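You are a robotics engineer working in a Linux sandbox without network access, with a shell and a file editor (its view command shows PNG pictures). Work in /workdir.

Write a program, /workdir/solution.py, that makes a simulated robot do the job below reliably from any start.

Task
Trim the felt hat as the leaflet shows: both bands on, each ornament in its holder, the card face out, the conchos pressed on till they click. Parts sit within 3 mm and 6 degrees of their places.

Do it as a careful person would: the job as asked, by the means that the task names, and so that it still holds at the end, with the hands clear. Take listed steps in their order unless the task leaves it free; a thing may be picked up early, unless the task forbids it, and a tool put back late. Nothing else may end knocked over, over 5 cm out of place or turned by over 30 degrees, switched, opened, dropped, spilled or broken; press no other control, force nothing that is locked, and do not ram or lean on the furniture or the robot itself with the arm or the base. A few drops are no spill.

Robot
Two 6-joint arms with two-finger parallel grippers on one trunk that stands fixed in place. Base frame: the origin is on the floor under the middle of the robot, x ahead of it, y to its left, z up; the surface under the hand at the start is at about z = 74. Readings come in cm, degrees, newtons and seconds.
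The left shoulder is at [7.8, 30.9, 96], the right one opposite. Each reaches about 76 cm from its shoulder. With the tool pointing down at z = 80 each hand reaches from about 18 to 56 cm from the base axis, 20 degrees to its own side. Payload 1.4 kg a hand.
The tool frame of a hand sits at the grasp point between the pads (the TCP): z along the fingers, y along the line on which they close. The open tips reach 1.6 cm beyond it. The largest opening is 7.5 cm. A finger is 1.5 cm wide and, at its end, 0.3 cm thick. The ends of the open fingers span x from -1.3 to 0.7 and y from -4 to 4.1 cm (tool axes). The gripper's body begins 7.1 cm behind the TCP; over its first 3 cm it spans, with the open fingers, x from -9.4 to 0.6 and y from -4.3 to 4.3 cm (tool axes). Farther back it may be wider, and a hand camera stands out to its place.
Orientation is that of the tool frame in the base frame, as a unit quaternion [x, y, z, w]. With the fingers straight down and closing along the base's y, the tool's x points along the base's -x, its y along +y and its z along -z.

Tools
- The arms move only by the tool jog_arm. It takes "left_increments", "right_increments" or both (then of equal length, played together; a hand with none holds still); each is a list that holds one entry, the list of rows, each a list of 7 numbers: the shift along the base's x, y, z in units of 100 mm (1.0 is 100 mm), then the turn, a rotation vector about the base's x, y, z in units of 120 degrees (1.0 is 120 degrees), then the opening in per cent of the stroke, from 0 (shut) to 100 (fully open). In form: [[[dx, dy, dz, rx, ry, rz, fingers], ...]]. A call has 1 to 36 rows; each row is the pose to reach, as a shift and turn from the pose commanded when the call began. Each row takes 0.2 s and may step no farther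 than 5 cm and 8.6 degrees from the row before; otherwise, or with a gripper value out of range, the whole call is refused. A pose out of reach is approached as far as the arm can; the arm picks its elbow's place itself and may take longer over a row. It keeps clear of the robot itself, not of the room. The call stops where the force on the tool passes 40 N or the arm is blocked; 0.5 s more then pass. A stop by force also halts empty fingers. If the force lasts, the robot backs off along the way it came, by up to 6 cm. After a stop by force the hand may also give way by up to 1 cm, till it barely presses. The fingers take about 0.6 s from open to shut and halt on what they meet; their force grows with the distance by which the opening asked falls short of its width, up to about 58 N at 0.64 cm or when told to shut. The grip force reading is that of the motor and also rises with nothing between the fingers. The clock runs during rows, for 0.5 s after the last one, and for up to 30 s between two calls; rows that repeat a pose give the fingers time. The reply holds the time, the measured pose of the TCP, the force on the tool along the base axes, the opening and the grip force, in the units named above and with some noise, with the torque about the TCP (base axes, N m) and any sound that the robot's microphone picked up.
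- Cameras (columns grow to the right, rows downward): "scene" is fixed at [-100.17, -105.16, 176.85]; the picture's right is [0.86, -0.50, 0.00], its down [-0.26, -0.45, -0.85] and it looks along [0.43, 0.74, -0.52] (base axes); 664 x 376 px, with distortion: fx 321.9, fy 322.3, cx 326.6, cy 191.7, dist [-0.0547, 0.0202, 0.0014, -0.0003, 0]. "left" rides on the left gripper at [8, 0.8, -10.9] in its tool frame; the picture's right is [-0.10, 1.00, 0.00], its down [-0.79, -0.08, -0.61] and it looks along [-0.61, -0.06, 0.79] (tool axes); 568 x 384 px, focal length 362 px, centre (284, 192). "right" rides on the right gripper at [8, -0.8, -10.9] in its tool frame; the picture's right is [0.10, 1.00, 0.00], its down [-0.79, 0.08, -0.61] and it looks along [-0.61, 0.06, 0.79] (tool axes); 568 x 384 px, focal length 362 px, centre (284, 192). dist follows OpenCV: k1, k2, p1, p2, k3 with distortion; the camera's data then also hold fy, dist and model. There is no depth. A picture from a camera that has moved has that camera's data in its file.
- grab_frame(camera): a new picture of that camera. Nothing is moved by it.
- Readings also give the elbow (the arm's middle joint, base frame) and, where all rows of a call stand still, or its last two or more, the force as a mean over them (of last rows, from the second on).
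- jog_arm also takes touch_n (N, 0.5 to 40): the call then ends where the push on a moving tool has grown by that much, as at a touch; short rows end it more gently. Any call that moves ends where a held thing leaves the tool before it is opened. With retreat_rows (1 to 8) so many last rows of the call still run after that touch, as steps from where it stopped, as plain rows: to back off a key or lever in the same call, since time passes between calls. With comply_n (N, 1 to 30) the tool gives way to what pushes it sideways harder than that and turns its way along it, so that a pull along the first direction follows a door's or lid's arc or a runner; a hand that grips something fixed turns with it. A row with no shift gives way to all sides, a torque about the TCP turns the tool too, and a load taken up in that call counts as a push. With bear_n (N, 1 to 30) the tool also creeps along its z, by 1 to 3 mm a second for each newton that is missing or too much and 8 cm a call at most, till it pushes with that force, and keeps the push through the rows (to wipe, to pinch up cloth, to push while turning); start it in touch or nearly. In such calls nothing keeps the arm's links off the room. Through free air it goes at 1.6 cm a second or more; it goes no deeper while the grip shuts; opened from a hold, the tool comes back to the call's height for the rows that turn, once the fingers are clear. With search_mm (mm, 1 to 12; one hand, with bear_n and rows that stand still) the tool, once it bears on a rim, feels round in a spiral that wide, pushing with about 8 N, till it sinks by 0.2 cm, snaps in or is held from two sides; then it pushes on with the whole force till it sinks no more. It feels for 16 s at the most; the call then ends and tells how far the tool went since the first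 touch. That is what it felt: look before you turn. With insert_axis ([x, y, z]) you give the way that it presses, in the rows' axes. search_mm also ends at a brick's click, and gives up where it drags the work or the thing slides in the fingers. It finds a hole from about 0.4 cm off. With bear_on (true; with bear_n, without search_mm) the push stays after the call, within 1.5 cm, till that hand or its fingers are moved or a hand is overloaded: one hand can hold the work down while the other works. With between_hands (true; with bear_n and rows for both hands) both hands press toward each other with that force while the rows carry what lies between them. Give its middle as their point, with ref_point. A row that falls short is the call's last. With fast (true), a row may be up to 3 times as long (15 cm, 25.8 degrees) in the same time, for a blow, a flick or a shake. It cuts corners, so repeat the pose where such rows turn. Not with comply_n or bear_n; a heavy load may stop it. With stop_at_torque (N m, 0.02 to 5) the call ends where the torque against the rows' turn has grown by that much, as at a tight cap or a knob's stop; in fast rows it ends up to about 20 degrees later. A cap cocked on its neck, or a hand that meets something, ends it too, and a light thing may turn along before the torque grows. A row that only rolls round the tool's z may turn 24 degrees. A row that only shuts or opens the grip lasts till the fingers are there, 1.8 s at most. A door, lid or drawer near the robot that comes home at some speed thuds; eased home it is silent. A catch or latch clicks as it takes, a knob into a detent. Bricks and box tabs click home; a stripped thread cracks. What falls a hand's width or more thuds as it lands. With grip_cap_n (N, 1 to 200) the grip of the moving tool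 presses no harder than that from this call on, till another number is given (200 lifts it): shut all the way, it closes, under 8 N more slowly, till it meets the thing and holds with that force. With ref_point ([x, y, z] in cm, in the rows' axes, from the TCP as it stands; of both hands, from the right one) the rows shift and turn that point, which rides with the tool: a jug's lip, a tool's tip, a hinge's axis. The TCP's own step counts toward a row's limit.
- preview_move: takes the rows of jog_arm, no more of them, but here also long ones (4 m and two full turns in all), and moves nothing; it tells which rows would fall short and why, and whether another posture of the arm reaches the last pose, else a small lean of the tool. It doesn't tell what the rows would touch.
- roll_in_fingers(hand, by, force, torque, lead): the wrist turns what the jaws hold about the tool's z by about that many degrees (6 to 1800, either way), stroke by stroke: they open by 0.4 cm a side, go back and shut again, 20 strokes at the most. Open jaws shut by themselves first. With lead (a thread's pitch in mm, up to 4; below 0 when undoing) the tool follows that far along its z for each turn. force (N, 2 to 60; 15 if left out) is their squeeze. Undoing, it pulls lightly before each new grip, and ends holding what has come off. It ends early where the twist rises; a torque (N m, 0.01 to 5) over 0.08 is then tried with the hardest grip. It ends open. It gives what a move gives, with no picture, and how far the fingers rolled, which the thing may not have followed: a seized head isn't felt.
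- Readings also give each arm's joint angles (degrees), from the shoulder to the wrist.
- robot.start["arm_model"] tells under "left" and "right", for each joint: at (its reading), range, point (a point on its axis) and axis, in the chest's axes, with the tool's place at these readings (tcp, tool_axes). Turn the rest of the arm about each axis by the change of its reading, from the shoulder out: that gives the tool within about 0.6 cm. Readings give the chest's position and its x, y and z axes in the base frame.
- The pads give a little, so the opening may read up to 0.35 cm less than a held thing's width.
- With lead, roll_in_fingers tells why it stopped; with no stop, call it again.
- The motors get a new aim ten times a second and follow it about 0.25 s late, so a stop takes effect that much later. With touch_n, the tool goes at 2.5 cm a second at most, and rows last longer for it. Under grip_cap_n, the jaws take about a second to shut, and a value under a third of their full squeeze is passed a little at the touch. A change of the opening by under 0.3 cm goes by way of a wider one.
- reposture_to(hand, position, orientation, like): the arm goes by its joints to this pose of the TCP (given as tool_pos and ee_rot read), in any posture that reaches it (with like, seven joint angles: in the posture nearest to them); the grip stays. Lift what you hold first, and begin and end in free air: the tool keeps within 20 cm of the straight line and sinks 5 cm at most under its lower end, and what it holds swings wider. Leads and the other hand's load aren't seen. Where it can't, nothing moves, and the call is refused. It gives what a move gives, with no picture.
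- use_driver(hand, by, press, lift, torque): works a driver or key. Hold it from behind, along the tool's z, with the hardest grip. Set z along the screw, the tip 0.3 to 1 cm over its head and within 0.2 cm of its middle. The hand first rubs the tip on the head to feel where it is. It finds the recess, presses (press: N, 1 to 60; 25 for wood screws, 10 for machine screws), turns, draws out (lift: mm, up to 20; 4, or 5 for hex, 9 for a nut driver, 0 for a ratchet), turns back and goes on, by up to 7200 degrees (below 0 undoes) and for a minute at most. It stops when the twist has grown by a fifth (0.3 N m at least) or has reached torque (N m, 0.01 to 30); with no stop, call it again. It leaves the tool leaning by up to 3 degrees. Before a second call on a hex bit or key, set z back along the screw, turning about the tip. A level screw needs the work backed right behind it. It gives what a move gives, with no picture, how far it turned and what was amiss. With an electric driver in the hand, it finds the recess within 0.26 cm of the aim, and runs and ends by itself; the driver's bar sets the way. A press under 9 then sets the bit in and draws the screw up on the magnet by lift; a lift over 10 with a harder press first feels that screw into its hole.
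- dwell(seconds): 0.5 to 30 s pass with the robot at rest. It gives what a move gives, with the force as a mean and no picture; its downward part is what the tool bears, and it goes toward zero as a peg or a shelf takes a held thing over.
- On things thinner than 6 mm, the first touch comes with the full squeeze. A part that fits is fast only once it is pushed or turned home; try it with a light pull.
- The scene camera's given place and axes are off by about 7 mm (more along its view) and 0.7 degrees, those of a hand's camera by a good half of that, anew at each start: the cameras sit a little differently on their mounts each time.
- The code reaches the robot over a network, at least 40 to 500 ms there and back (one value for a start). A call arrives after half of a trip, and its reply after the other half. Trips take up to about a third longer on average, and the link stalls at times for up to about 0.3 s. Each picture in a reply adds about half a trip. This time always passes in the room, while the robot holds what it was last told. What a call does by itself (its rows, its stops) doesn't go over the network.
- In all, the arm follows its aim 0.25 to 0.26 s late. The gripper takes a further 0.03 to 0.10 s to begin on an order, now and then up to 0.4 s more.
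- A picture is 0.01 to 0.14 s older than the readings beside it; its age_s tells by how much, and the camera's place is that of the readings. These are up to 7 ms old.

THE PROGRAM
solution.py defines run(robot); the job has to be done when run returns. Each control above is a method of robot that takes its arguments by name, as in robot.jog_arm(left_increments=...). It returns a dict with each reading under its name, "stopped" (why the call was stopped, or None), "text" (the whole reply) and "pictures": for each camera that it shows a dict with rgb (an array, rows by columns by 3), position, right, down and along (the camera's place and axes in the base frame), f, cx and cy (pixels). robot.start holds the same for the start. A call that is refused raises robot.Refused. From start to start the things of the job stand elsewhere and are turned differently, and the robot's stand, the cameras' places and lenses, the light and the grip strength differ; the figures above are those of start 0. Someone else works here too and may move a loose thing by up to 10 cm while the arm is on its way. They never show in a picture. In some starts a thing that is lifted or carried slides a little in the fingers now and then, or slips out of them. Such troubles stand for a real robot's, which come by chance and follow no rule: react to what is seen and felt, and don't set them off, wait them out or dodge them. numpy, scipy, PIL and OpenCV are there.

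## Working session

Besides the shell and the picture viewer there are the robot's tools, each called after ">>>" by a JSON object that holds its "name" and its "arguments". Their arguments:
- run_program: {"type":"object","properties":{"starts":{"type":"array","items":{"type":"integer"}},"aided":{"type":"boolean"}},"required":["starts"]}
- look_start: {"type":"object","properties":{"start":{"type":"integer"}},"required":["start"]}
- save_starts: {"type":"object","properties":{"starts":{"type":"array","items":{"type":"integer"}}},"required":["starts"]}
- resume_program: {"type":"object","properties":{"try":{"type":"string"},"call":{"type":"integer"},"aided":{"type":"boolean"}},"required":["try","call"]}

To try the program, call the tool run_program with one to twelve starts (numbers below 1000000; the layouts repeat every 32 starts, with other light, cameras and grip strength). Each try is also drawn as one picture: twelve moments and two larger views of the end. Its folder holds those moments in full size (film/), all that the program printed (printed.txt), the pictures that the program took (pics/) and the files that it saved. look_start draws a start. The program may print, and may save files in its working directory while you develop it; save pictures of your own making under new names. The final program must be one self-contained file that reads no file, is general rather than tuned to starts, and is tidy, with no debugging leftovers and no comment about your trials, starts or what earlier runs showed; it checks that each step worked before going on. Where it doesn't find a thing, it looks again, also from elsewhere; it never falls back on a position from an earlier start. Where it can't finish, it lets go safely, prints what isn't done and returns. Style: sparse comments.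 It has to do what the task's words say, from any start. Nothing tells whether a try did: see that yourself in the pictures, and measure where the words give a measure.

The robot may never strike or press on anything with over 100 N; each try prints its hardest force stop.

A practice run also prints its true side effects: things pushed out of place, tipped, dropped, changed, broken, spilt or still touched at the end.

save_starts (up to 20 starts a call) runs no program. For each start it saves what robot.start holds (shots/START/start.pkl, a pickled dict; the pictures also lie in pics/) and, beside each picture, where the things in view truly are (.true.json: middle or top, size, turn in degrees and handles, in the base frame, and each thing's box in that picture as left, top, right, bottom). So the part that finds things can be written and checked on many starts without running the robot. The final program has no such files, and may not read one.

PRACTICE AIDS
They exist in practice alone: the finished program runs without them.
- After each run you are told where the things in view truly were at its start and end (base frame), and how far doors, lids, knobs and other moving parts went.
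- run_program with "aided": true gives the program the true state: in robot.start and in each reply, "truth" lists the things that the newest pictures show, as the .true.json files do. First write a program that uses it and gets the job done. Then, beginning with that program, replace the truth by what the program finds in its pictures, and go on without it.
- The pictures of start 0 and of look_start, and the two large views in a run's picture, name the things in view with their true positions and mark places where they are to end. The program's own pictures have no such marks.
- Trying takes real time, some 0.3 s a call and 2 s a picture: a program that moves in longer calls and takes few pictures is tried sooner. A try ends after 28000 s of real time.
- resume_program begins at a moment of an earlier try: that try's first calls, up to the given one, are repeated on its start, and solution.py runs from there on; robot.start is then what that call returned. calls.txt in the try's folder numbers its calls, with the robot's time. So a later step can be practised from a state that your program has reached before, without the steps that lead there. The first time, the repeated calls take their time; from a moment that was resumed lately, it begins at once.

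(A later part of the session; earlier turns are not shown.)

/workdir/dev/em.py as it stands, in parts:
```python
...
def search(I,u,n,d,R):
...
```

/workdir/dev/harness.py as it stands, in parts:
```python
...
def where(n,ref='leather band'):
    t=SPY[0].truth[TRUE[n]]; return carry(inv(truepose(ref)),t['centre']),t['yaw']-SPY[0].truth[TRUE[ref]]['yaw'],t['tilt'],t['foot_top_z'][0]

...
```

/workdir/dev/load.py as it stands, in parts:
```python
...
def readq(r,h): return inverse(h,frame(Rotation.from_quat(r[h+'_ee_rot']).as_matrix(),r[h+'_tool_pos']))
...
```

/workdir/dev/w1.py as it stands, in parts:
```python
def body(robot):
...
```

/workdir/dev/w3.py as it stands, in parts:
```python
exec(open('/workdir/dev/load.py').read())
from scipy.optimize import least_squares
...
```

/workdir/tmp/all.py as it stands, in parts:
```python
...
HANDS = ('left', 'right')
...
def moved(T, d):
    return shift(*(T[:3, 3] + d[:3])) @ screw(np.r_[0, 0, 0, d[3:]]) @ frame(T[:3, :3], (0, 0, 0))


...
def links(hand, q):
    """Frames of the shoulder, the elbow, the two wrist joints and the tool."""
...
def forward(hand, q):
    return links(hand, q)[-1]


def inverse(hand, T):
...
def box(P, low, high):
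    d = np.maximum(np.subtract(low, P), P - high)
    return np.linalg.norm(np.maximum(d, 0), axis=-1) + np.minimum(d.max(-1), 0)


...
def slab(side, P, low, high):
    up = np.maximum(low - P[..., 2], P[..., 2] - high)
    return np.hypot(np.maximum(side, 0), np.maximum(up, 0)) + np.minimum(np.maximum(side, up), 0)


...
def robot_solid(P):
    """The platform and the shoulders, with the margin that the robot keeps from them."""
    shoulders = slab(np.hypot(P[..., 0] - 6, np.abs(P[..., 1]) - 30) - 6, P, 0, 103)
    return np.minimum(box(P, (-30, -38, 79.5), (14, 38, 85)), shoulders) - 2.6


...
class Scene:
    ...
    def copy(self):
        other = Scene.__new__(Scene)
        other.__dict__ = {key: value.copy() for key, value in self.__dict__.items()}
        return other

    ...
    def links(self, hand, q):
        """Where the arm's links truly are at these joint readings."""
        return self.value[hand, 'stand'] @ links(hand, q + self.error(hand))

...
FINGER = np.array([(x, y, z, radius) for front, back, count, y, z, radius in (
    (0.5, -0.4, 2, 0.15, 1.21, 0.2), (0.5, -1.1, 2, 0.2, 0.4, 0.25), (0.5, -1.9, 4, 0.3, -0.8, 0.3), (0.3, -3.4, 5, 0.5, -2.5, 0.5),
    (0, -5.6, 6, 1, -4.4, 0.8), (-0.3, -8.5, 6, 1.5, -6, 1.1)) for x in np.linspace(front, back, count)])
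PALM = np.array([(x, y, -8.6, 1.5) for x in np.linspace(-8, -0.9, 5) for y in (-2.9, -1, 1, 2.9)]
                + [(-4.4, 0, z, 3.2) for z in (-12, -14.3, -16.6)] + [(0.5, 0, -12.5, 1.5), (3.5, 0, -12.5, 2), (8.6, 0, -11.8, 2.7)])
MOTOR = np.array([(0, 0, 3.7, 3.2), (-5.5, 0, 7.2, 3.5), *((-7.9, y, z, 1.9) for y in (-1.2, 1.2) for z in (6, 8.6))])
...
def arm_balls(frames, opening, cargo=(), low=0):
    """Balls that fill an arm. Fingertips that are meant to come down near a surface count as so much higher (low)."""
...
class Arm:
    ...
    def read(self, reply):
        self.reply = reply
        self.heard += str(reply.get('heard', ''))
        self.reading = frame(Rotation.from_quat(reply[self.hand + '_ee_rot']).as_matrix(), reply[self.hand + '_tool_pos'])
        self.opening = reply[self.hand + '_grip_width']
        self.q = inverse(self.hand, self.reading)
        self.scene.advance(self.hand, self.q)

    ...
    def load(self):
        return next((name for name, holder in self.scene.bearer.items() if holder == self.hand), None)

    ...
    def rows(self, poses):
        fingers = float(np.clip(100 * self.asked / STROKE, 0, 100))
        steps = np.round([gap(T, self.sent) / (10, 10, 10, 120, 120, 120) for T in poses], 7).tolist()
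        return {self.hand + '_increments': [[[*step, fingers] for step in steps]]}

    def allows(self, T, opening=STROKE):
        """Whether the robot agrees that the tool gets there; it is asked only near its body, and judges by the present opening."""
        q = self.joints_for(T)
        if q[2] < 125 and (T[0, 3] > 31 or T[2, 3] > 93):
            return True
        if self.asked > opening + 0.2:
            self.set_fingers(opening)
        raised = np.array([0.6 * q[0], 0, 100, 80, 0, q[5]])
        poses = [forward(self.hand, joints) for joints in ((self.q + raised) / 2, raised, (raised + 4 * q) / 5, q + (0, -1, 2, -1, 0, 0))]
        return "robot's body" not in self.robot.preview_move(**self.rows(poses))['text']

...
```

```bash
cd /workdir; grep -n -A14 "def robot_solid" dev/src/*.py; cat dev/src/10_geom.py | sed -n 60,124p; python3 - <<'E'
exec(open('/workdir/dev/load.py').read())
L=pickle.load(open('/workdir/runs/043_start297/log.pkl','rb'))
for e in L['log']:
    if 975<=e['n']<=994 and e['name']=='preview_move': print(e['n'],list(e['kw'])[0],e['r']['text'][:420].replace('\n',' | '))
E
```

```text
dev/src/25_shapes.py:59:def robot_solid(P):
dev/src/25_shapes.py-60-    """The platform and the shoulders, with the margin that the robot keeps from them."""
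dev/src/25_shapes.py-61-    shoulders = slab(np.hypot(P[..., 0] - 6, np.abs(P[..., 1]) - 30) - 6, P, 0, 103)
dev/src/25_shapes.py-62-    return np.minimum(box(P, (-30, -38, 79.5), (14, 38, 85)), shoulders) - 2.6
dev/src/25_shapes.py-63-
dev/src/25_shapes.py-64-
dev/src/25_shapes.py-65-class Kind:
dev/src/25_shapes.py-66-    """A thing's edges, its solid, balls that stand for it while it is carried, and the edge points that prove it."""
dev/src/25_shapes.py-67-
dev/src/25_shapes.py-68-    def __init__(self, edges, solid, points=((0, 0, 0),), radius=0.2, enough=40):
dev/src/25_shapes.py-69-        self.edges, self.solid, self.enough = edges, solid, enough
dev/src/25_shapes.py-70-        self.balls = np.c_[points, np.full(len(points), radius)]
dev/src/25_shapes.py-71-        self.middle = (edges[:, :3].min(0) + edges[:, :3].max(0)) / 2
dev/src/25_shapes.py-72-        self.extent = np.linalg.norm(edges[:, :3] - self.middle, axis=1).max() + 1.5
dev/src/25_shapes.py-73-


def unit(v):
    return v / (np.linalg.norm(v, axis=-1, keepdims=True) + 1e-12)


def heading(T):
    return np.degrees(np.arctan2(T[1, 0], T[0, 0]))


def wrap(angle):
    return (angle + 180) % 360 - 180


def flat(x, y, z, yaw):
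    return shift(x, y, z) @ turn('z', yaw)


def aim(p, yaw=0.0, pitch=0.0):
    """A tool pose pointing down; its camera looks along yaw, and pitch lifts the fingers that way."""
    return flat(*p, yaw) @ turn('y', -pitch) @ DOWN


# ---------------------------------------------------------------- arm

BASE = {'left': np.array([6.0, 30, 96]), 'right': np.array([6.0, -30, 96])}
UPPER, FORE, BEND, WRIST = 26.4, np.hypot(24.5, 6), np.degrees(np.arctan2(6, 24.5)), 7.4
HAND = np.array([4.4, 0, 16.63])
LOWEST = np.array([-69, -88, 22, -88, -88, -118])
HIGHEST = np.array([69, 118, 172, 88, 88, 118])


def links(hand, q):
    """Frames of the shoulder, the elbow, the two wrist joints and the tool."""
    shoulder = flat(*BASE[hand], q[0]) @ shift(x=2) @ turn('y', q[1])
    elbow = shoulder @ shift(z=UPPER) @ turn('y', q[2])
    wrist = elbow @ turn('y', -BEND) @ shift(z=FORE) @ turn('y', BEND + q[3])
    palm = wrist @ shift(z=WRIST) @ turn('y', -180) @ turn('x', q[4]) @ turn('z', q[5]) @ DOWN
    return shoulder, elbow, wrist, palm, palm @ shift(*HAND)


def forward(hand, q):
    return links(hand, q)[-1]


def inverse(hand, T):
    palm = T[:3, 3] - T[:3, :3] @ HAND - BASE[hand]
    swing = np.degrees(np.arctan2(palm[1], palm[0]))
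    R = (turn('z', -swing) @ T @ DOWN)[:3, :3]
    pitch, roll, spin = np.degrees([np.arctan2(R[0, 2], R[2, 2]), np.arcsin(np.clip(-R[1, 2], -1, 1)),
                                    np.arctan2(R[1, 0], R[1, 1])])
    x = np.hypot(*palm[:2]) - 2 + WRIST * np.sin(np.radians(pitch))
    z = palm[2] + WRIST * np.cos(np.radians(pitch))
    cosine = (x * x + z * z - UPPER ** 2 - FORE ** 2) / (2 * UPPER * FORE)
    if abs(cosine) > 1:
        return None
    bend = np.arccos(cosine)
    lift = np.degrees(np.arctan2(x, z) - np.arctan2(FORE * np.sin(bend), UPPER + FORE * np.cos(bend)))
    fold = np.degrees(bend) + BEND
    return np.array([swing, lift, fold, pitch + 180 - lift - fold, roll, spin])


def slack(q):
    return -99 if q is None else min((q - LOWEST).min(), (HIGHEST - q).min())

975 right_increments right hand would fall short: row 4 (row 4: the arm would meet the robot's body; short by 1.3 cm and 2.0 degrees; no clear posture reaches the last pose from here; it does with the tool turned by [-4.0, 11.0, 9.0] degrees about the base axes)
976 right_increments right hand would fall short: row 4 (row 4: the arm would meet the robot's body; short by 0.3 cm and 0.0 degrees; no clear posture reaches the last pose from here; it does with the tool turned by [-15.0, 3.0, 0.0] degrees about the base axes)
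977 right_increments right hand would fall short: row 4 (row 4: the arm would meet the robot's body; short by 0.9 cm and 1.0 degrees; no clear posture reaches the last pose from here; it does with the tool turned by [-11.0, 10.0, 0.0] degrees about the base axes)
978 right_increments right hand would fall short: row 2, 3, 4 (row 2: joint 6 at its end (1 is at the shoulder); short by 4.8 cm and 109.0 degrees; no clear posture reaches the last pose from here; it does with the tool turned by [-4.0, 14.0, 0.0] degrees about the base axes)
979 right_increments right hand would fall short: row 2, 3, 4 (row 2: joint 6 at its end (1 is at the shoulder); short by 4.8 cm and 109.0 degrees; no clear posture reaches the last pose from here; it does with the tool turned by [-4.0, 14.0, 0.0] degrees about the base axes)
980 right_increments right hand would fall short: row 4 (row 4: the arm would meet the robot's body; short by 0.9 cm and 1.0 degrees; no clear posture reaches the last pose from here; it does with the tool turned by [-11.0, 10.0, 2.0] degrees about the base axes)
981 right_increments right hand would fall short: row 4 (row 4: the arm would meet the robot's body; short by 0.9 cm and 1.0 degrees; no clear posture reaches the last pose from here; it does with the tool turned by [-11.0, 10.0, -1.0] degrees about the base axes)
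982 right_increments every row is in reach
983 right_increments every row is in reach
984 right_increments right hand would fall short: row 4 (row 4: the arm would meet the robot's body; short by 0.6 cm and 1.0 degrees; no clear posture reaches the last pose from here; it does with the tool turned by [-11.0, 9.0, 4.0] degrees about the base axes)
985 right_increments right hand would fall short: row 4 (row 4: the arm would meet the robot's body; short by 0.9 cm and 1.0 degrees; no clear posture reaches the last pose from here; it does with the tool turned by [-11.0, 10.0, -3.0] degrees about the base axes)
986 right_increments every row is in reach
987 right_increments every row is in reach
988 right_increments right hand would fall short: row 4 (row 4: the arm would meet the robot's body; short by 0.7 cm and 1.0 degrees; no clear posture reaches the last pose from here; it does with the tool turned by [-11.0, 9.0, 5.0] degrees about the base axes)
989 right_increments every row is in reach
990 right_increments every row is in reach
991 right_increments right hand would fall short: row 4 (row 4: the arm would meet the robot's body; short by 0.7 cm and 1.0 degrees; no clear posture reaches the last pose from here; it does with the tool turned by [-11.0, 8.0, 6.0] degrees about the base axes)
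992 right_increments right hand would fall short: row 4 (row 4: the arm would meet the robot's body; short by 1.3 cm and 2.0 degrees; no clear posture reaches the last pose from here; it does with the tool turned by [-4.0, 11.0, 9.0] degrees about the base axes)
994 right_increments right hand would fall short: row 4 (row 4: the arm would meet the robot's body; short by 0.5 cm and 1.0 degrees; no clear posture reaches the last pose from here; it does with the tool turned by [-10.0, 9.0, 7.0] degrees about the base axes)
```

```bash
cd /workdir; cat dev/rows.py; cat > dev/body.py <<'E'
exec(open('/workdir/dev/load.py').read())
import re
D=[]
for f in sorted(glob.glob('/workdir/runs/0[34]*/log.pkl')):
    try: L=pickle.load(open(f,'rb'))
    except Exception: continue
    if not isinstance(L,dict): continue
    last={}; op={}
    for e in L['log']:
        r=e['r']
        if e['name']=='preview_move':
            h=list(e['kw'])[0].split('_')[0]; rows=np.array(e['kw'][h+'_increments'][0])
            if len(rows)!=4 or h not in last: continue
            # row 2 is the raised posture: recover 'sent' approx by the last reading, then refine by its known joints
            sc=np.array((10,10,10,120,120,120))
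            from scipy.optimize import least_squares
            def res(d):
                S=moved(last[h],d); a=inverse(h,moved(S,rows[1,:6]*sc)); b=inverse(h,moved(S,rows[3,:6]*sc))
                if a is None or b is None: return np.ones(6)*9
                return a-np.array([.6*b[0],0,100,80,0,b[5]])
            if (h,'S') not in last:
                s=least_squares(res,np.zeros(6))
                if s.cost>1e-3: continue
                last[h,'S']=moved(last[h],s.x)
            q=inverse(h,moved(last[h,'S'],rows[3,:6]*sc)); t=r['text']
            m=re.search(r"row (\d): the arm would meet the robot's body; short by ([\d.]+) cm",t)
            D.append(dict(f=f[14:-8],h=h,q=q,op=op[h],ok='every row' in t,row=m and int(m[1]),short=m and float(m[2]),none='no clear' in t,text=t))
        elif 'left_ee_rot' in r:
            for h in HANDS:
                last[h]=forward(h,readq(r,h)) if readq(r,h) is not None else last.get(h); last.pop((h,'S'),None); op[h]=r[h+'_grip_width']
pickle.dump(D,open('/workdir/tmp/body.pkl','wb'))
print(len(D),Counter((d['ok'],d['row'],d['none']) for d in D))
E
OMP_NUM_THREADS=1 timeout 500 python3 dev/body.py
```

```text
exec(open('/workdir/dev/load.py').read())
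run,h,n=sys.argv[1],sys.argv[2],int(sys.argv[3]); st=int(sys.argv[4]) if len(sys.argv)>4 else 1
L=pickle.load(open(f'/workdir/runs/{run}/log.pkl','rb'))['log']
for e in L:
    if e['n']==n:
        T0=frame(Rotation.from_quat(last[h+'_ee_rot']).as_matrix(),last[h+'_tool_pos']); print('start',T0[:3,3],inverse(h,T0),last[h+'_grip_width'])
        for k,r in enumerate(e['kw'][h+'_increments'][0]):
            T=moved(T0,np.array(r[:6])*(10,10,10,120,120,120))
            if k%st==0: print(k,np.round(T[:3,3],1),None if inverse(h,T) is None else np.round(inverse(h,T)))
        print('end',e['r'][h+'_tool_pos'],readq(e['r'],h),e['r'][h+'_wrist_force'],e['r']['time']-last['time'],e['r'].get('stopped'))
    if h+'_tool_pos' in e['r']: last=e['r']
15306 Counter({(True, None, False): 13610, (False, 4, True): 1154, (False, None, True): 379, (False, None, False): 145, (False, 4, False): 18})
```

```bash
cd /workdir; cat > dev/body2.py <<'E'
exec(open('/workdir/dev/load.py').read())
D=pickle.load(open('/workdir/tmp/body.pkl','rb'))
for key in [(False,None,True),(False,None,False),(False,4,False)]:
    for d in [d for d in D if (d['ok'],d['row'],d['none'])==key][::60][:3]: print(key,d['q'],d['text'][:260])
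seen=set(); U=[]
for d in D:
    k=(d['h'],)+tuple(np.round(d['q']/2))+(round(d['op']),)
    if k not in seen and (d['ok'] or d['none']): seen.add(k); U.append(d)
B=np.array([arm_balls(np.array(links(d['h'],d['q'])),d['op']) for d in U]); ok=np.array([d['ok'] for d in U])
c=(robot_solid(B[...,:3])-B[...,3]); w=c.argmin(1); c=c.min(1); Q=np.array([d['q'] for d in U])
print(len(U),ok.sum())
for lo,hi in zip([-9,-1,-.5,0,.5,1,1.5,2,3,4,6],[-1,-.5,0,.5,1,1.5,2,3,4,6,99]):
    m=(c>=lo)&(c<hi); print(lo,hi,m.sum(),(~ok&m).sum(),Counter(w[m&~ok].tolist()).most_common(5))
print(len(FINGER),len(PALM),len(MOTOR))
m=~ok&(c>2)
for d,cc in list(zip(np.array(U)[m],c[m]))[::12][:25]: print(d['h'],np.round(d['q']),forward(d['h'],d['q'])[:3,3].round(),d['op'],d['short'],round(cc,1))
pickle.dump((U,B,ok),open('/workdir/tmp/body2.pkl','wb'))
E
OMP_NUM_THREADS=1 timeout 500 python3 dev/body2.py
```

```text
(False, None, True) [-66.35  50.93  84.28  44.8   -1.31  -8.8 ] left hand would fall short: row 3, 4 (row 3: the arm would meet the other arm; short by 4.9 cm and 4.0 degrees; no clear posture reaches the last pose from here; it does with the tool turned by [-4.0, 15.0, 0.0] degrees about the base axes)
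(False, None, True) [  42.04   15.02  153.23    4.47    9.66 -115.32] right hand would fall short: row 2, 3, 4 (row 2: joint 6 at its end (1 is at the shoulder); short by 4.7 cm and 109.0 degrees; no clear posture reaches the last pose from here; it does with the tool turned by [-4.0, 14.0, 3.0] degrees about the base axes)
(False, None, True) [  42.01   11.82  153.92   12.35    0.96 -115.2 ] right hand would fall short: row 2, 3, 4 (row 2: joint 6 at its end (1 is at the shoulder); short by 4.7 cm and 109.0 degrees; no clear posture reaches the last pose from here; it does with the tool turned by [-4.0, 14.0, 0.0] degrees about the base axes)
(False, None, False) [  55.55   71.49   52.01   40.37   27.78 -115.97] right hand would fall short: row 2, 3 (row 2: joint 6 at its end (1 is at the shoulder); short by 4.3 cm and 109.0 degrees; another posture of the arm reaches the last pose)
(False, None, False) [ 53.09  32.3  110.47  48.01  -3.94  31.71] right hand would fall short: row 3, 4 (row 3: joint 6 at its end (1 is at the shoulder); short by 9.8 cm and 182.0 degrees; another posture of the arm reaches the last pose)
(False, None, False) [-30.57  17.16 143.36  20.77  10.07 104.79] left hand would fall short: row 2, 3, 4 (row 2: joint 6 at its end (1 is at the shoulder); short by 4.8 cm and 114.0 degrees; another posture of the arm reaches the last pose)
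(False, 4, False) [ 57.05  22.56 125.26  38.95  -2.31  19.8 ] right hand would fall short: row 4 (row 4: the arm would meet the robot's body; short by 0.3 cm and 0.0 degrees; another posture of the arm reaches the last pose)
6354 5890
-9 -1 79 73 [(24, 30), (61, 13), (75, 9), (53, 8), (57, 7)]
-1 -0.5 155 121 [(24, 29), (53, 23), (75, 22), (19, 14), (61, 13)]
-0.5 0 127 43 [(19, 18), (24, 11), (75, 9), (44, 1), (50, 1)]
0 0.5 361 11 [(75, 9), (19, 2)]
0.5 1 340 4 [(75, 3), (0, 1)]
1 1.5 285 9 [(75, 4), (44, 3), (49, 2)]
1.5 2 288 11 [(75, 7), (24, 3), (49, 1)]
2 3 727 25 [(75, 21), (24, 2), (44, 2)]
3 4 727 30 [(75, 21), (24, 6), (19, 2), (44, 1)]
4 6 1275 45 [(75, 37), (24, 5), (66, 1), (50, 1), (49, 1)]
6 99 1990 92 [(75, 53), (25, 10), (49, 8), (66, 7), (24, 6)]
25 26 6
left [-64.  53.  57.  53.  -9.  -1.] [ 26. -16.  85.] 2.18 None 7.0
right [58. 47. 87. 42. 20. 91.] [29.  9. 77.] 3.28 None 3.8
right [63. 48. 75. 51. 20. 86.] [26. 13. 81.] 3.28 None 3.3
right [63. 57. 59. 66. 18. 88.] [27. 13. 81.] 3.34 None 3.5
right [  57.   70.   44.   69.   -2. -101.] [30. 15. 76.] 3.34 None 5.3
right [64. 66. 52. 50. 11. 41.] [29. 17. 76.] 3.34 None 6.2
right [60. 45. 83. 46.  0. -2.] [26.  6. 80.] 3.27 None 4.0
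right [59. 63. 58. 50. 14. 42.] [30. 14. 76.] 3.27 None 8.8
left [-49.  52.  71.  48. -20.  66.] [ 31. -12.  82.] 0.01 None 9.2
left [-57.  52.  67.  43. -12.  12.] [ 29. -15.  82.] 0.0 None 6.0
left [-57.  37.  96.  28. -22. -60.] [ 28. -10.  82.] 0.01 None 7.8
left [-63.  42.  87.  23. -10. -32.] [ 28. -15.  82.] 0.01 None 7.5
left [ -41.   28.  108.   47.  -33. -106.] [29.  3. 82.] 0.0 None 8.9
right [ 67.  60.  56.  66.   0. 113.] [29. 15. 80.] 3.87 None 3.4
right [65. 50. 74. 37. -2. -5.] [27. 15. 80.] 3.87 None 2.2
right [65. 63. 48. 51.  4.  9.] [29. 19. 81.] 3.94 None 7.1
```

```bash
cd /workdir; cat > dev/body3.py <<'E'
exec(open('/workdir/dev/load.py').read())
from scipy.optimize import minimize
U,B,ok=pickle.load(open('/workdir/tmp/body2.pkl','rb'))
m=np.array([d['ok'] or d['row']==4 for d in U]); c=(robot_solid(B[...,:3])-B[...,3]).min(1); 
print('bad far',[(U[i]['h'],U[i]['q'].round(),round(c[i],1)) for i in np.where(m&~ok&(c>0.8))[0]][:10])
m&=c<4; U=[u for u,k in zip(U,m) if k]; B=B[m]; ok=ok[m]; c=c[m]
for lo in np.arange(-1,1.1,.2): k=(c>=lo)&(c<lo+.2); print(round(lo,1),k.sum(),(k&~ok).sum(),end=' | ')
n=B.shape[1]; grp=np.zeros(n,int); z=np.r_[FINGER[:,2],FINGER[:,2]]
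grp[:50]=np.where(z>-1,0,np.where(z>-5,1,2)); grp[50:70]=3; grp[70:75]=4; grp[75]=5; grp[76:82]=6; grp[82:]=7
def clear(p):
    P=B[...,:3]; sh=slab(np.hypot(P[...,0]-6,np.abs(P[...,1])-30)-6-p[3],P,0,103)
    return np.minimum(box(P,(-30,-38,79.5+p[0]),(14+p[1],38,85+p[2])),sh)-2.6-B[...,3]-p[4:][grp]
def loss(p): return np.logaddexp(0,-np.where(ok,1,-1)*clear(p).min(1)/0.12).sum()+2*(p*p).sum()
r=minimize(loss,np.zeros(12),method='Powell',options=dict(maxfev=1500)); print(); print(r.x,loss(0*r.x),r.fun)
c=clear(r.x); w=c.argmin(1); c=c.min(1)
for lo in np.arange(-1,1.1,.2): k=(c>=lo)&(c<lo+.2); print(round(lo,1),k.sum(),(k&~ok).sum(),end=' | ')
print(Counter(grp[w[abs(c)<.5]].tolist()))
E
OMP_NUM_THREADS=1 timeout 500 python3 dev/body3.py; cat dev/mock.py
```

```text
bad far []
-1.0 68 54 | -0.8 57 42 | -0.6 46 32 | -0.4 46 11 | -0.2 46 6 | -0.0 162 2 | 0.2 109 0 | 0.4 165 1 | 0.6 132 0 | 0.8 121 0 | 1.0 123 0 | 
[ 0.05 -0.4  -0.16 -0.27 -0.27  0.2   0.22  0.    1.01 -1.1  -0.   -0.  ] 519.4021330961004 60.1317708820081
-1.0 24 24 | -0.8 42 42 | -0.6 41 41 | -0.4 33 32 | -0.2 30 29 | -0.0 51 9 | 0.2 89 2 | 0.4 50 1 | 0.6 76 0 | 0.8 62 0 | 1.0 53 0 | Counter({2: 216, 1: 15, 3: 11, 0: 4, 5: 4, 4: 3})
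"""blind planning test: perfect arms, truth scene"""
exec(open('/workdir/dev/load.py').read())
import traceback
V=len(sys.argv)>2 and sys.argv[2]=='v'
OUT=[]
def trace(tag,*a):
    if 'not to be found' in str(a): return
    if tag=='FAILED':
        m='FAILED %s: %s'%(a[0],a[1])+(' @'+'>'.join('%s:%d'%(f.name,f.lineno) for f in traceback.extract_tb(a[1].__traceback__)[1:]) if V else '')
    elif tag=='plan' and a[0] in RACKS: m='%s %.1f'%(a[0],a[1])+('(y%.0f t%.0f z%.1f tw%d sp%d l%.0f)'%a[2:8] if V or a[1]>3 else '')
    elif tag=='plan': m='%s %s %.1f'%(a[0][:4],a[1][0],min(a[-1]))
    elif tag=='fetch': m='c%s %s %.1f t%.0f'%(a[0][-1],a[2][0],a[1],a[3])
    elif tag=='relay': m='relay %.1f'%a[1]
    elif tag=='plan drag': m='DRAG c%s %s %.1f %s t%.0f'%(a[0][-1],a[1][0],min(a[2]),np.round(a[3][:2]),a[4])+str(a[5])
    elif tag=='twist': m='twist %.0f %s'%(a[0][5],np.round(a[1]).tolist())
    elif tag=='push hat': m='pushhat %s %s'%(a[0][0],np.round(a[1][:2]))
    else: return
    if m not in OUT or tag!='FAILED': OUT.append(m)
Job.misfit=lambda *a:0
tru=tc=lambda *a: None
class Rob:
    Refused=Failed
    def __init__(s,start): s.start=start
CLOCK=[0]; DBG={}
_r=Arm.route
def route(self,goal,opening):
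    DBG.clear(); e=self.joints_for(goal); DBG.update(hand=self.hand,q=self.q,e=e,p=self.tool[:3,3],g=goal[:3,3],room=None if e is None else self.clearance([self.q,e],opening,self.cargo())); return _r(self,goal,opening)
Arm.route=route
def play(self,poses,opening=None,**o):
    self.asked=self.asked if opening is None else opening; CLOCK[0]+=len(poses)*.2+.8
    self.opening=self.asked if self.asked>0 else W[0]; self.heard+='snap'
Arm.play=play
_f=Arm.follow
def follow(self,path,pace=1.,free=True,strain=0):
    _f(self,path,pace,False); self.q=np.array(path[-1]); self.scene.joints[self.hand]=self.q
    assert slack(self.q)>-1,self.q
def drag(self,poses,push): self.follow([self.joints_for(T) for T in poses])
Arm.drag=drag; Arm.follow=follow; Arm.allows=lambda s,T,o=0: True
def look(self):
    CLOCK[0]+=1.5; self.seen={n:(50,50) for n in self.scene.bearer}; return self.seen
Arm.look=look; W=[0]
_t=Job.take
def take(self,arm,name,grasp,above,opening,width): W[0]=width; return _t(self,arm,name,grasp,above,opening,width)
class Tip:
    def __init__(s,*a): s.pixel=s.belief=np.zeros(2)
    def update(s,p): pass
    def score(s,p): return np.zeros(2)
Job.take=take; Scene.track=lambda *a:(50,50)
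Job.find=lambda self,name,*a,**k: None; Job.inspect_concho=lambda *a:None; Job.find_studs=lambda s:None; Job.find_concho=lambda *a:(_ for _ in ()).throw(Hopeless('not to be found'))
LAY=pickle.load(open('/workdir/tmp/layouts.pkl','rb'))
def layout(n):
    tr,C=LAY[n%32]
    if TRUE['leaflet'] not in tr:
        a,b=tr[TRUE['feather board']]['centre'],tr[TRUE['pick board']]['centre']
        tr[TRUE['leaflet']]=dict(centre=[(a[0]+b[0])/2+35,(a[1]+b[1])/2,87],yaw=-90)
    return tr,C
def make(n):
    tr,C=layout(n); job=Job(Rob(pickle.load(open(f'/workdir/shots/{37 if n==5 else n}/start.pkl','rb')))); sc=job.scene
    def survey():
        for m in ('hat','feather board','pick board','leather band','bead band'): sc.put(m,truepose(m,tr))
        if TRUE['leaflet'] in tr: sc.put('leaflet',truepose('leaflet',tr))
        for m,(b,x) in RACKS.items(): sc.put(m,shift(x,11.78,.8),LYING,b)
        for m,c in zip(CONCHOS,C):
            T=shift(*c['centre'][:2],c['foot_top_z'][0])
            if c['tilt']>5: T=job.concho_rests(np.array(c['centre'])+(0,0,20),np.array([0,0,-1.]))[-1]
            sc.put(m,T)
    job.survey=survey; return job
def advance(job,upto):
    """the scene as it is before a step, without moving"""
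    sc=job.scene; job.survey(); sc.put('hat',flat(*sc['hat'][:3,3],-90) if abs(heading(sc['hat'])+90)>9 else sc['hat'])
    for m in ('leather band','bead band')+ORDER:
        if m==upto: break
        if m in CONCHOS: sc.put(m,shift(*STUDS[CONCHOS.index(m)],0.6),LYING,'hat')
        else: sc.put(m,SEATS[m][1],LYING,SEATS[m][0])
        job.done.append(m)
    for h,a in job.arms.items(): a.q=a.joints_for(REST[h]); sc.joints[h]=a.q
if __name__=='__main__':
  for n in eval(sys.argv[1]):
    job=make(n); CLOCK[0]=0; t0=time.time(); OUT.clear()
    try: job.trim()
    except Exception: print(traceback.format_exc()[-300:])
    print(n,'clock %d cpu %d |'%(CLOCK[0],time.time()-t0),', '.join(OUT),flush=True)
```

```bash
cd /workdir; sed -i 's/grp\[70:75\]=4;/grp[70:73]=4; grp[73:75]=8;/; s/np.zeros(12)/np.zeros(13)/; s/+2\*(p\*p)/+0.5*(p*p)/' dev/body3.py; cat >> dev/body3.py <<'E'
for g in range(9):
    out=[]
    for d in (-2,-1,-.5,-.2,.2,.5,1,2):
        p=r.x.copy(); p[4+g]+=d; out.append(round(loss(p)-0.5*(p*p).sum()))
    print(g,round(r.x[4+g],2),out)
E
OMP_NUM_THREADS=1 timeout 500 python3 dev/body3.py; cat dev/src/55_ornament.py
```

```text
bad far []
-1.0 68 54 | -0.8 57 42 | -0.6 46 32 | -0.4 46 11 | -0.2 46 6 | -0.0 162 2 | 0.2 109 0 | 0.4 165 1 | 0.6 132 0 | 0.8 121 0 | 1.0 123 0 | 
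[ 0.27 -0.59 -0.13 -0.33 -0.03  0.42  0.41  0.19  0.   -1.16  0.   -0.    1.24] 519.4021330961004 56.070672416205134
-1.0 24 24 | -0.8 42 42 | -0.6 41 41 | -0.4 34 33 | -0.2 29 28 | -0.0 51 9 | 0.2 89 2 | 0.4 49 1 | 0.6 74 0 | 0.8 54 0 | 1.0 53 0 | Counter({2: 213, 1: 15, 3: 14, 0: 4, 5: 3, 8: 3})
0 -0.03 [55, 55, 55, 55, 55, 62, 98, 316]
1 0.42 [60, 60, 60, 57, 57, 72, 269, 2300]
2 0.41 [265, 219, 149, 80, 91, 324, 1218, 4457]
3 0.19 [54, 54, 54, 54, 58, 100, 382, 2077]
4 0.0 [54, 54, 54, 54, 54, 54, 54, 59]
5 -1.16 [54, 54, 54, 54, 55, 59, 121, 915]
6 0.0 [54, 54, 54, 54, 54, 54, 54, 54]
7 -0.0 [54, 54, 54, 54, 54, 56, 64, 126]
8 1.24 [58, 58, 58, 55, 55, 58, 77, 463]

    # ------------------------------------------------------------ the card, the picks, the feathers and the flower

    def ornament_grasps(self, name):
        """Grasps as (cost, tool pose, way out): on the faces, or from any side round the flower's ball."""
        kind = KINDS[name]
        if name == 'flower':
            poses = [(abs(pitch) / 40 + abs(roll) / 15, aim((0, 0, 10), yaw, pitch) @ turn('x', roll) @ shift(z=-0.5))
                     for yaw in range(0, 181, 30) for pitch in (-10, 0, 8, 16) for roll in (0, 12, -12, 24, -24)]
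            return [(cost, grasp, -2.3 * grasp[:3, 2]) for cost, grasp in poses]
        best, downs = 28 * (name == 'card'), (1.5, 3.5, 5.5, 6.6) if name in FEATHERS else (0.8,)
        return [(abs(pitch - best) / 40 + k / 3, aim((0, 0, kind.length - down), yaw, pitch), (down + 1.8) * UP)
                for k, down in enumerate(downs) for yaw in (0, 180) for pitch in range(-20, 41, 5)]

    def plan_ornament(self, arm, name):
        """A grasp with which the camera sees both the foot and its holder.

        A round stem may be spun in its rack by the closing fingers; it may also go in twisted, and be turned afterwards.
        A feather may lean outward, to leave the inner finger more room.
        """
        scene, seat, options = self.scene, self.seat(name), []
        spins, twists = ((0, 25, -25), (0, 20, -20, 40, -40, 60, -60)) if name in TUBES else ((0,), (0,))
        tangent = np.cross(UP, unit(-inv(SEATS[name][1])[:3, 3] * (1, 1, 0)))
        leans = [screw(np.r_[0, 0, 0, angle * tangent]) for angle in ((0, 4) if name in FEATHERS else (0,))]
        openings = [gape(name)] * 2 + [2 * KINDS[name].depth + 0.7] * 8
        for (cost, grasp, out), spin, lean in itertools.product(self.ornament_grasps(name), spins, leans):
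            eye, rack = grasp @ MOUNT[arm.hand], scene[name] @ turn('z', spin)
            slant = np.degrees(np.arccos(unit(eye[:3, 3])[2]))
            cost += (max(0, 19 - slant) / 4 + max(0, slant - 30) / 8 + abs(spin) / 12 + tilt_of(lean) / 5) * (name in TUBES)
            first = rack @ grasp if name == 'flower' else tipped(arm, rack, grasp)
            if arm.picture.project(inv(eye)[:3, 3])[1] < 22 or slack(arm.joints_for(first)) < 2:
                continue
            taking = [first, arm.eased(rack @ shift(*out) @ grasp), *(raised(arm, upright(rack), grasp, z) for z in (1.5, 3, 4.5))]
            leaving = [seat @ lean @ grasp, arm.eased(seat @ lean @ shift(*out) @ grasp)]
            if min(slack(arm.joints_for(T)) for T in taking + leaving) < 2:
                continue
            for twist in twists:
                there = seat @ lean @ turn('z', twist)
                mouth = carry(seat, (0, 0, 2.6 if name in TUBES else 1.6))
                if scene.clear_line(carry(there, eye[:3, 3] + 2.5 * UP), mouth, list(SEATS), 0.3):
                    poses = [*taking, *(there @ shift(z=z) @ grasp for z in (0, 2.5, 5.2)), *leaving]
                    options.append((cost + abs(twist) / 30, poses, openings, (grasp, out, twist, lean, spin)))
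        return self.rank(arm, options, [name])

    def sight_ornament(self, arm, name, bearer, pose, spread):
        """Whether an ornament stands at this place, as seen from the front or else from the sides. In its rack it may have spun."""
        scene, pictures = self.scene, []
        spins = (0, 20, -20, 42, -42, 65, -65, 90) if name in TUBES and bearer in BOARDS else (0,)

        def fit(spin):
            trial = scene.copy()
            trial.put(name, pose @ turn('z', spin), np.add(spread, (0, 0, 0, 0, 0, 6 * bool(spin))), bearer, 2 * UP)
            return sum(trial.track(name, picture)[0] for picture in pictures) * (0.9 if spin else 1), trial

        for side, tilt in ((0, 54), (35, 54), (-35, 54), (0, 25)):
            scene.put(name, pose, spread, bearer, 2 * UP)
            yaws = heading(scene[bearer]) + 90 + side + np.array([0, 20, -20, 40, -40])
            seen = arm.view(carry(scene[name], 0.6 * KINDS[name].length * UP), yaws, tilt, 23, [name])
            trace('sight', name, seen, self.misfit(name))
            if not seen:
                continue
            if seen[name][0] and (len(spins) == 1 or not (pictures or self.misses)):
                return True
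            if not seen[name][0] and not seen[bearer][0] and seen[bearer][1] > 15 and bearer not in self.vouched:
                raise Moved(bearer)
            pictures.append(arm.picture)
            if len(pictures) > 1 or tilt == 25:
                found, trial = max(map(fit, spins), key=lambda result: result[0])
                if found:
                    scene.adopt(trial)
                    return True
        return False

    def lift_ornament(self, arm, name):
        scene, (board, x) = self.scene, RACKS[name]
        stuck = scene.bearer[name] == 'leather band' and name == 'card'
        if not (stuck and self.sight_ornament(arm, name, 'leather band', SEATS[name][1] @ shift(z=0.7), (0.7, 0.1, 0.5, 3, 20, 3))):
            taken = scene.bearer[name] != board
            if not self.sight_ornament(arm, name, board, shift(x, 11.78, 0.8), (0.1, 0.1, 0.02, 2.5, 2.5, 4)) and taken:
                scene.forget(name)
                raise Hopeless(f'the {name} has fallen')
        plan = self.plan_ornament(arm, name)
        if not plan:
            raise Hopeless(f'the {arm.hand} hand cannot bring the {name} to its holder')
        (grasp, self.out, self.twist, self.lean, spin), width = plan[1], 2 * KINDS[name].depth
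        trace('plan', name, plan[0], heading(grasp), tilt_of(grasp @ DOWN), grasp[2, 3], self.twist, spin, tilt_of(self.lean))
        off = self.take(arm, name, turn('z', spin) @ grasp, carry(turn('z', spin), self.out), gape(name), width)
        rack = scene.bearer[name]
        aside = scene[rack][:3, :3] @ (-0.25 * scene.value[name][0, 3], -4.5, 0)
        spread = (0.1, 0.1, 0.1, 2, 2, 2.5) if width > 1 else (0.12, 0.04, 0.1, 0.7, 2, 0.6)
        slip = screw(off * ((1, 0, 1, 0, 1, 1) if width > 1 else (1, 0, 1, 0, 1, 0)))
        held = slip @ inv(grasp), spread, arm.hand, grasp[:3, 3]
        scene.put(name, *held)
        self.draw_out(arm, name, rack)
        arm.withdraw(aside + 0.7 * UP, 0.6)
        arm.look()
        if name == 'card':
            scene.track(name, arm.picture)
        else:
            self.tip = Tip(scene, name, arm.picture, *held)
            trace('tip', name, self.tip.pixel, self.tip.score(arm.picture).ravel()[self.tip.belief.argmax()])

    def draw_out(self, arm, name, rack):
        """Stand a gripped ornament upright and lift it in steps. A stem that jams takes the light rack along; then lower it again."""
        scene, marks, stand = self.scene, arm.seen[rack][0], upright(self.scene[name])

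        def reach(z):
            if path := arm.straight(arm.tool, raised(arm, stand, inv(scene.value[name]), z)):
                arm.follow(path, 0.5, z > 3)
            trace('draw', name, z, gap(scene[name], stand), arm.q[2], tru(rack))
            return abs(scene[name][2, 3] - stand[2, 3] - z) < 0.7

        risen = [reach(z) for z in (0.4, 1.4, 2.4, 3.4, 4.4)][-1] or reach(4.4)
        found, expected = arm.look()[rack]
        trace('drawn', name, risen, marks, found, expected)
        if (not risen or min(marks, expected) > 14 and not found) and all(reach(z) for z in (3.2, 2.2, 1.2, 0.2)):
            self.let_go(arm)
            raise Failed(f'the {name} does not come out of its rack')
        if scene[name][2, 3] < stand[2, 3] + 3.7:
            reach(4.6)

    def fit_ornament(self, name):
        scene, arm = self.scene, self.use(SIDES[RACKS[name][0]])
        if not arm.load:
            self.lift_ornament(arm, name)
        (self.pocket if name == 'card' else self.thread)(arm, name)
        trace('release', name, self.misfit(name))
        arm.set_fingers(arm.grip + 0.9)
        scene.put(name, SEATS[name][1] @ self.lean, LYING, 'leather band')
        arm.withdraw(scene[name][:3, :3] @ (self.out + 1.2 * unit(self.out)))
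        if not self.sight_ornament(arm, name, 'leather band', SEATS[name][1], (0.12, 0.12, 0.15, 3, 3, 4)) or tilt_of(scene[name]) > 11:
            raise Failed(f'the {name} is not seated')

    def sight_line(self, arm):
        """The way from the held thing's foot to the camera, for each cm of height, in the thing's frame."""
        eye = (inv(self.scene.value[arm.load]) @ MOUNT[arm.hand])[:3, 3]
        return eye / eye[2]

    def thread(self, arm, name):
        """Lead a stem along the line of sight into its tube. If it lands on the rim, learn the rim's height and try again."""
        scene, mouth, fault = self.scene, 2.55, 0

        def tip():
            return carry(inv(self.seat(name)) @ scene[name], fault * self.sight_line(arm)) - mouth * UP

        def astray(limit=0.45):
            return np.linalg.norm(tip()[:2]) > limit

        def goal(z, peck=(0, 0), twist=self.twist):
            held, stance = scene.value[name] @ shift(*fault * self.sight_line(arm)), self.lean @ turn('z', twist)
            slope = carry(stance, self.sight_line(arm)) * (1, 1, 0)
            aside = peck[0] * unit(slope) + peck[1] * np.cross(unit(slope), UP) + slope * min(z, 1) * (z > -0.3)
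            return self.seat(name) @ shift(*aside + (0, 0, mouth + z)) @ stance @ inv(held), held[:3, 3]

        def sink(depth, peck=(0, 0)):
            """Push down in steps for as long as the stem follows."""
            stalls = 0
            while (before := tip()[2]) > depth and stalls < 2 and not (before > -0.5 and astray()):
                arm.nudge(*goal(max(min(before, 0) - 0.6 - 0.3 * stalls, 0.05 - mouth), peck), free=False)
                stalls += tip()[2] > before - 0.15
            return tip()[2] <= depth

        outward = scene['leather band'][:3, :3] @ unit(SEATS[name][1][:3, 3] * (1, 1, 0))
        for k, peck in enumerate(((0, 0), (0, 0), (0.15, 0), (-0.1, 0), (0, 0), (0, 0.13), (0, -0.13), (0.28, 0), (-0.25, 0))):
            if k % 4 == 0:
                for move, z, distance in ((arm.slide if k else arm.travel, 2.6, 1.6), (arm.slide, 1.4, 1.2)):
                    move(shift(*distance * outward) @ goal(z)[0])
                    self.recheck(arm)
                    self.tip.update(arm.picture)
                    trace('tip', name, self.tip.pixel, self.tip.score(arm.picture).ravel()[self.tip.belief.argmax()])
                arm.slide(goal(1.0)[0])
            arm.settle(*goal(0.55, peck), 0.12, 3)
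            self.recheck(arm)
            arm.settle(*goal(0.35, peck), 0.07, 3)
            arm.nudge(*goal(-0.2, peck), free=False)
            entered = sink(-0.85, np.multiply(peck, 0.5))
            trace('peck', name, peck, fault, tip())
            if entered:
                self.recheck(arm)
                trace('in', name, tip())
                if not astray(0.3 + 0.01 * k) and (sink(0.4 - mouth) or tip()[2] < 0.75 - mouth):
                    break
            elif tip()[2] < 0.6:
                fault = np.clip(fault - 0.6 * tip()[2], -0.5, 0.8)
            arm.withdraw(max(0.7 - tip()[2], 0.5) * UP)
        else:
            raise Failed(f'the {name} does not go into its holder')
        if self.twist:
            for twist in np.linspace(self.twist, 0, abs(self.twist) // 10 + 1)[1:]:
                arm.follow([arm.joints_for(goal(0.25 - mouth, twist=twist)[0])], free=False)
            self.recheck(arm)
            arm.nudge(*goal(0.15 - mouth, twist=0), free=False)

    def pocket(self, arm, name):
        """Dip one corner of the card into the pocket, slide it to the end wall, and right the card as it sinks."""
        scene, mouth, back_wall = self.scene, 1.54, 0.65
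        side = np.sign(self.sight_line(arm)[0])

        def corners():
            """The near and the far corner, from the place where the end wall meets the mouth."""
            P = carry(inv(self.seat(name)) @ scene[name], [(-1.9 * side, 0, 0), (1.9 * side, 0, 0)])
            return P * (side, 1, 1) + (1.99, 0, -mouth)

        def goal(x, y, z, tilt=12):
            corner = scene.value[name] @ shift(-1.9 * side)
            return self.seat(name) @ shift(side * (x - 1.99), y, mouth + z) @ turn('y', -side * tilt) @ inv(corner), corner[:3, 3]

        def correct(axis, by):
            """A touch tells what the picture cannot: how far off the card is along the line of sight."""
            way = self.sight_line(arm) + (1.9 * side / 12, 0, 0)
            scene.value[name] = scene.value[name] @ shift(*way * np.clip(by / abs(way[axis]), -0.45, 0.45))

        arm.travel(goal(1.2, -0.5, 2.4)[0])
        self.recheck(arm)
        if name in self.troubles:
            self.refit(arm)
        arm.settle(*goal(0.8, -0.5, 1.1), 0.15, 3)
        self.recheck(arm)
        for back in (0.1, 0.15, 0, 0.28, 0.1, -0.1, 0.2):
            arm.settle(*goal(0.8, -0.35, 0.4), 0.12, 3)
            self.recheck(arm)
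            arm.settle(*goal(0.7, back, 0.25), 0.07, 3)
            for z in (-0.3, -0.65, -0.9):
                if corners()[0, 2] > -0.42:
                    arm.nudge(*goal(0.6, back, z), free=False)
            trace('dip', name, corners())
            if corners()[0, 2] < -0.3:
                for x in (0.05, -0.35):
                    arm.nudge(*goal(x, 0, -0.45, 9), free=False)
                    self.recheck(arm)
                    trace('slid', name, corners())
                    if corners()[0, 0] > x + 0.25:
                        break
                correct(0, -0.7 * corners()[0, 0])
                for z, tilt in ((-0.8, 7), (-1.05, 4), (-1.35, 0)):
                    if corners()[1, 2] > -0.55:
                        arm.nudge(*goal(0, 0, z, tilt), free=False)
                        trace('sink', name, corners())
                if corners()[1, 2] < -0.5:
                    break
            else:
                correct(2, 0.8 * (back_wall * (corners()[0, 2] > 0.15) - corners()[0, 2]))
            arm.nudge(*goal(0.4, 0, 0.45), free=False)
        else:
            raise Failed('the card does not go into its pocket')
        self.recheck(arm)
        for _ in range(3):
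            if corners()[:, 2].max() > 0.35 - mouth:
                arm.nudge(*goal(0.09, 0, 0.05 - mouth, 0), free=False)
        if corners()[:, 2].max() > 0.7 - mouth:
            raise Failed('the card sticks in its pocket')
        for _ in range(3):
            # The seated card is a handle by which to turn the band square on the hat.
            askew = heading(scene.value['leather band'])
            if abs(askew) > 1.5:
                T, point = goal(0.09, 0, 0.2 - mouth, 0)
                arm.nudge(scene['hat'] @ turn('z', -askew - 0.5 * np.sign(askew)) @ inv(scene['hat']) @ T, point, False)
                for band in ('leather band', 'bead band'):
                    scene.doubt(band, (0.03, 0.03, 0, 0, 0, 0.5 * abs(askew)))
                self.recheck(arm)
                trace('square', askew, heading(scene.value['leather band']), tru('leather band'), tru('hat'))
```

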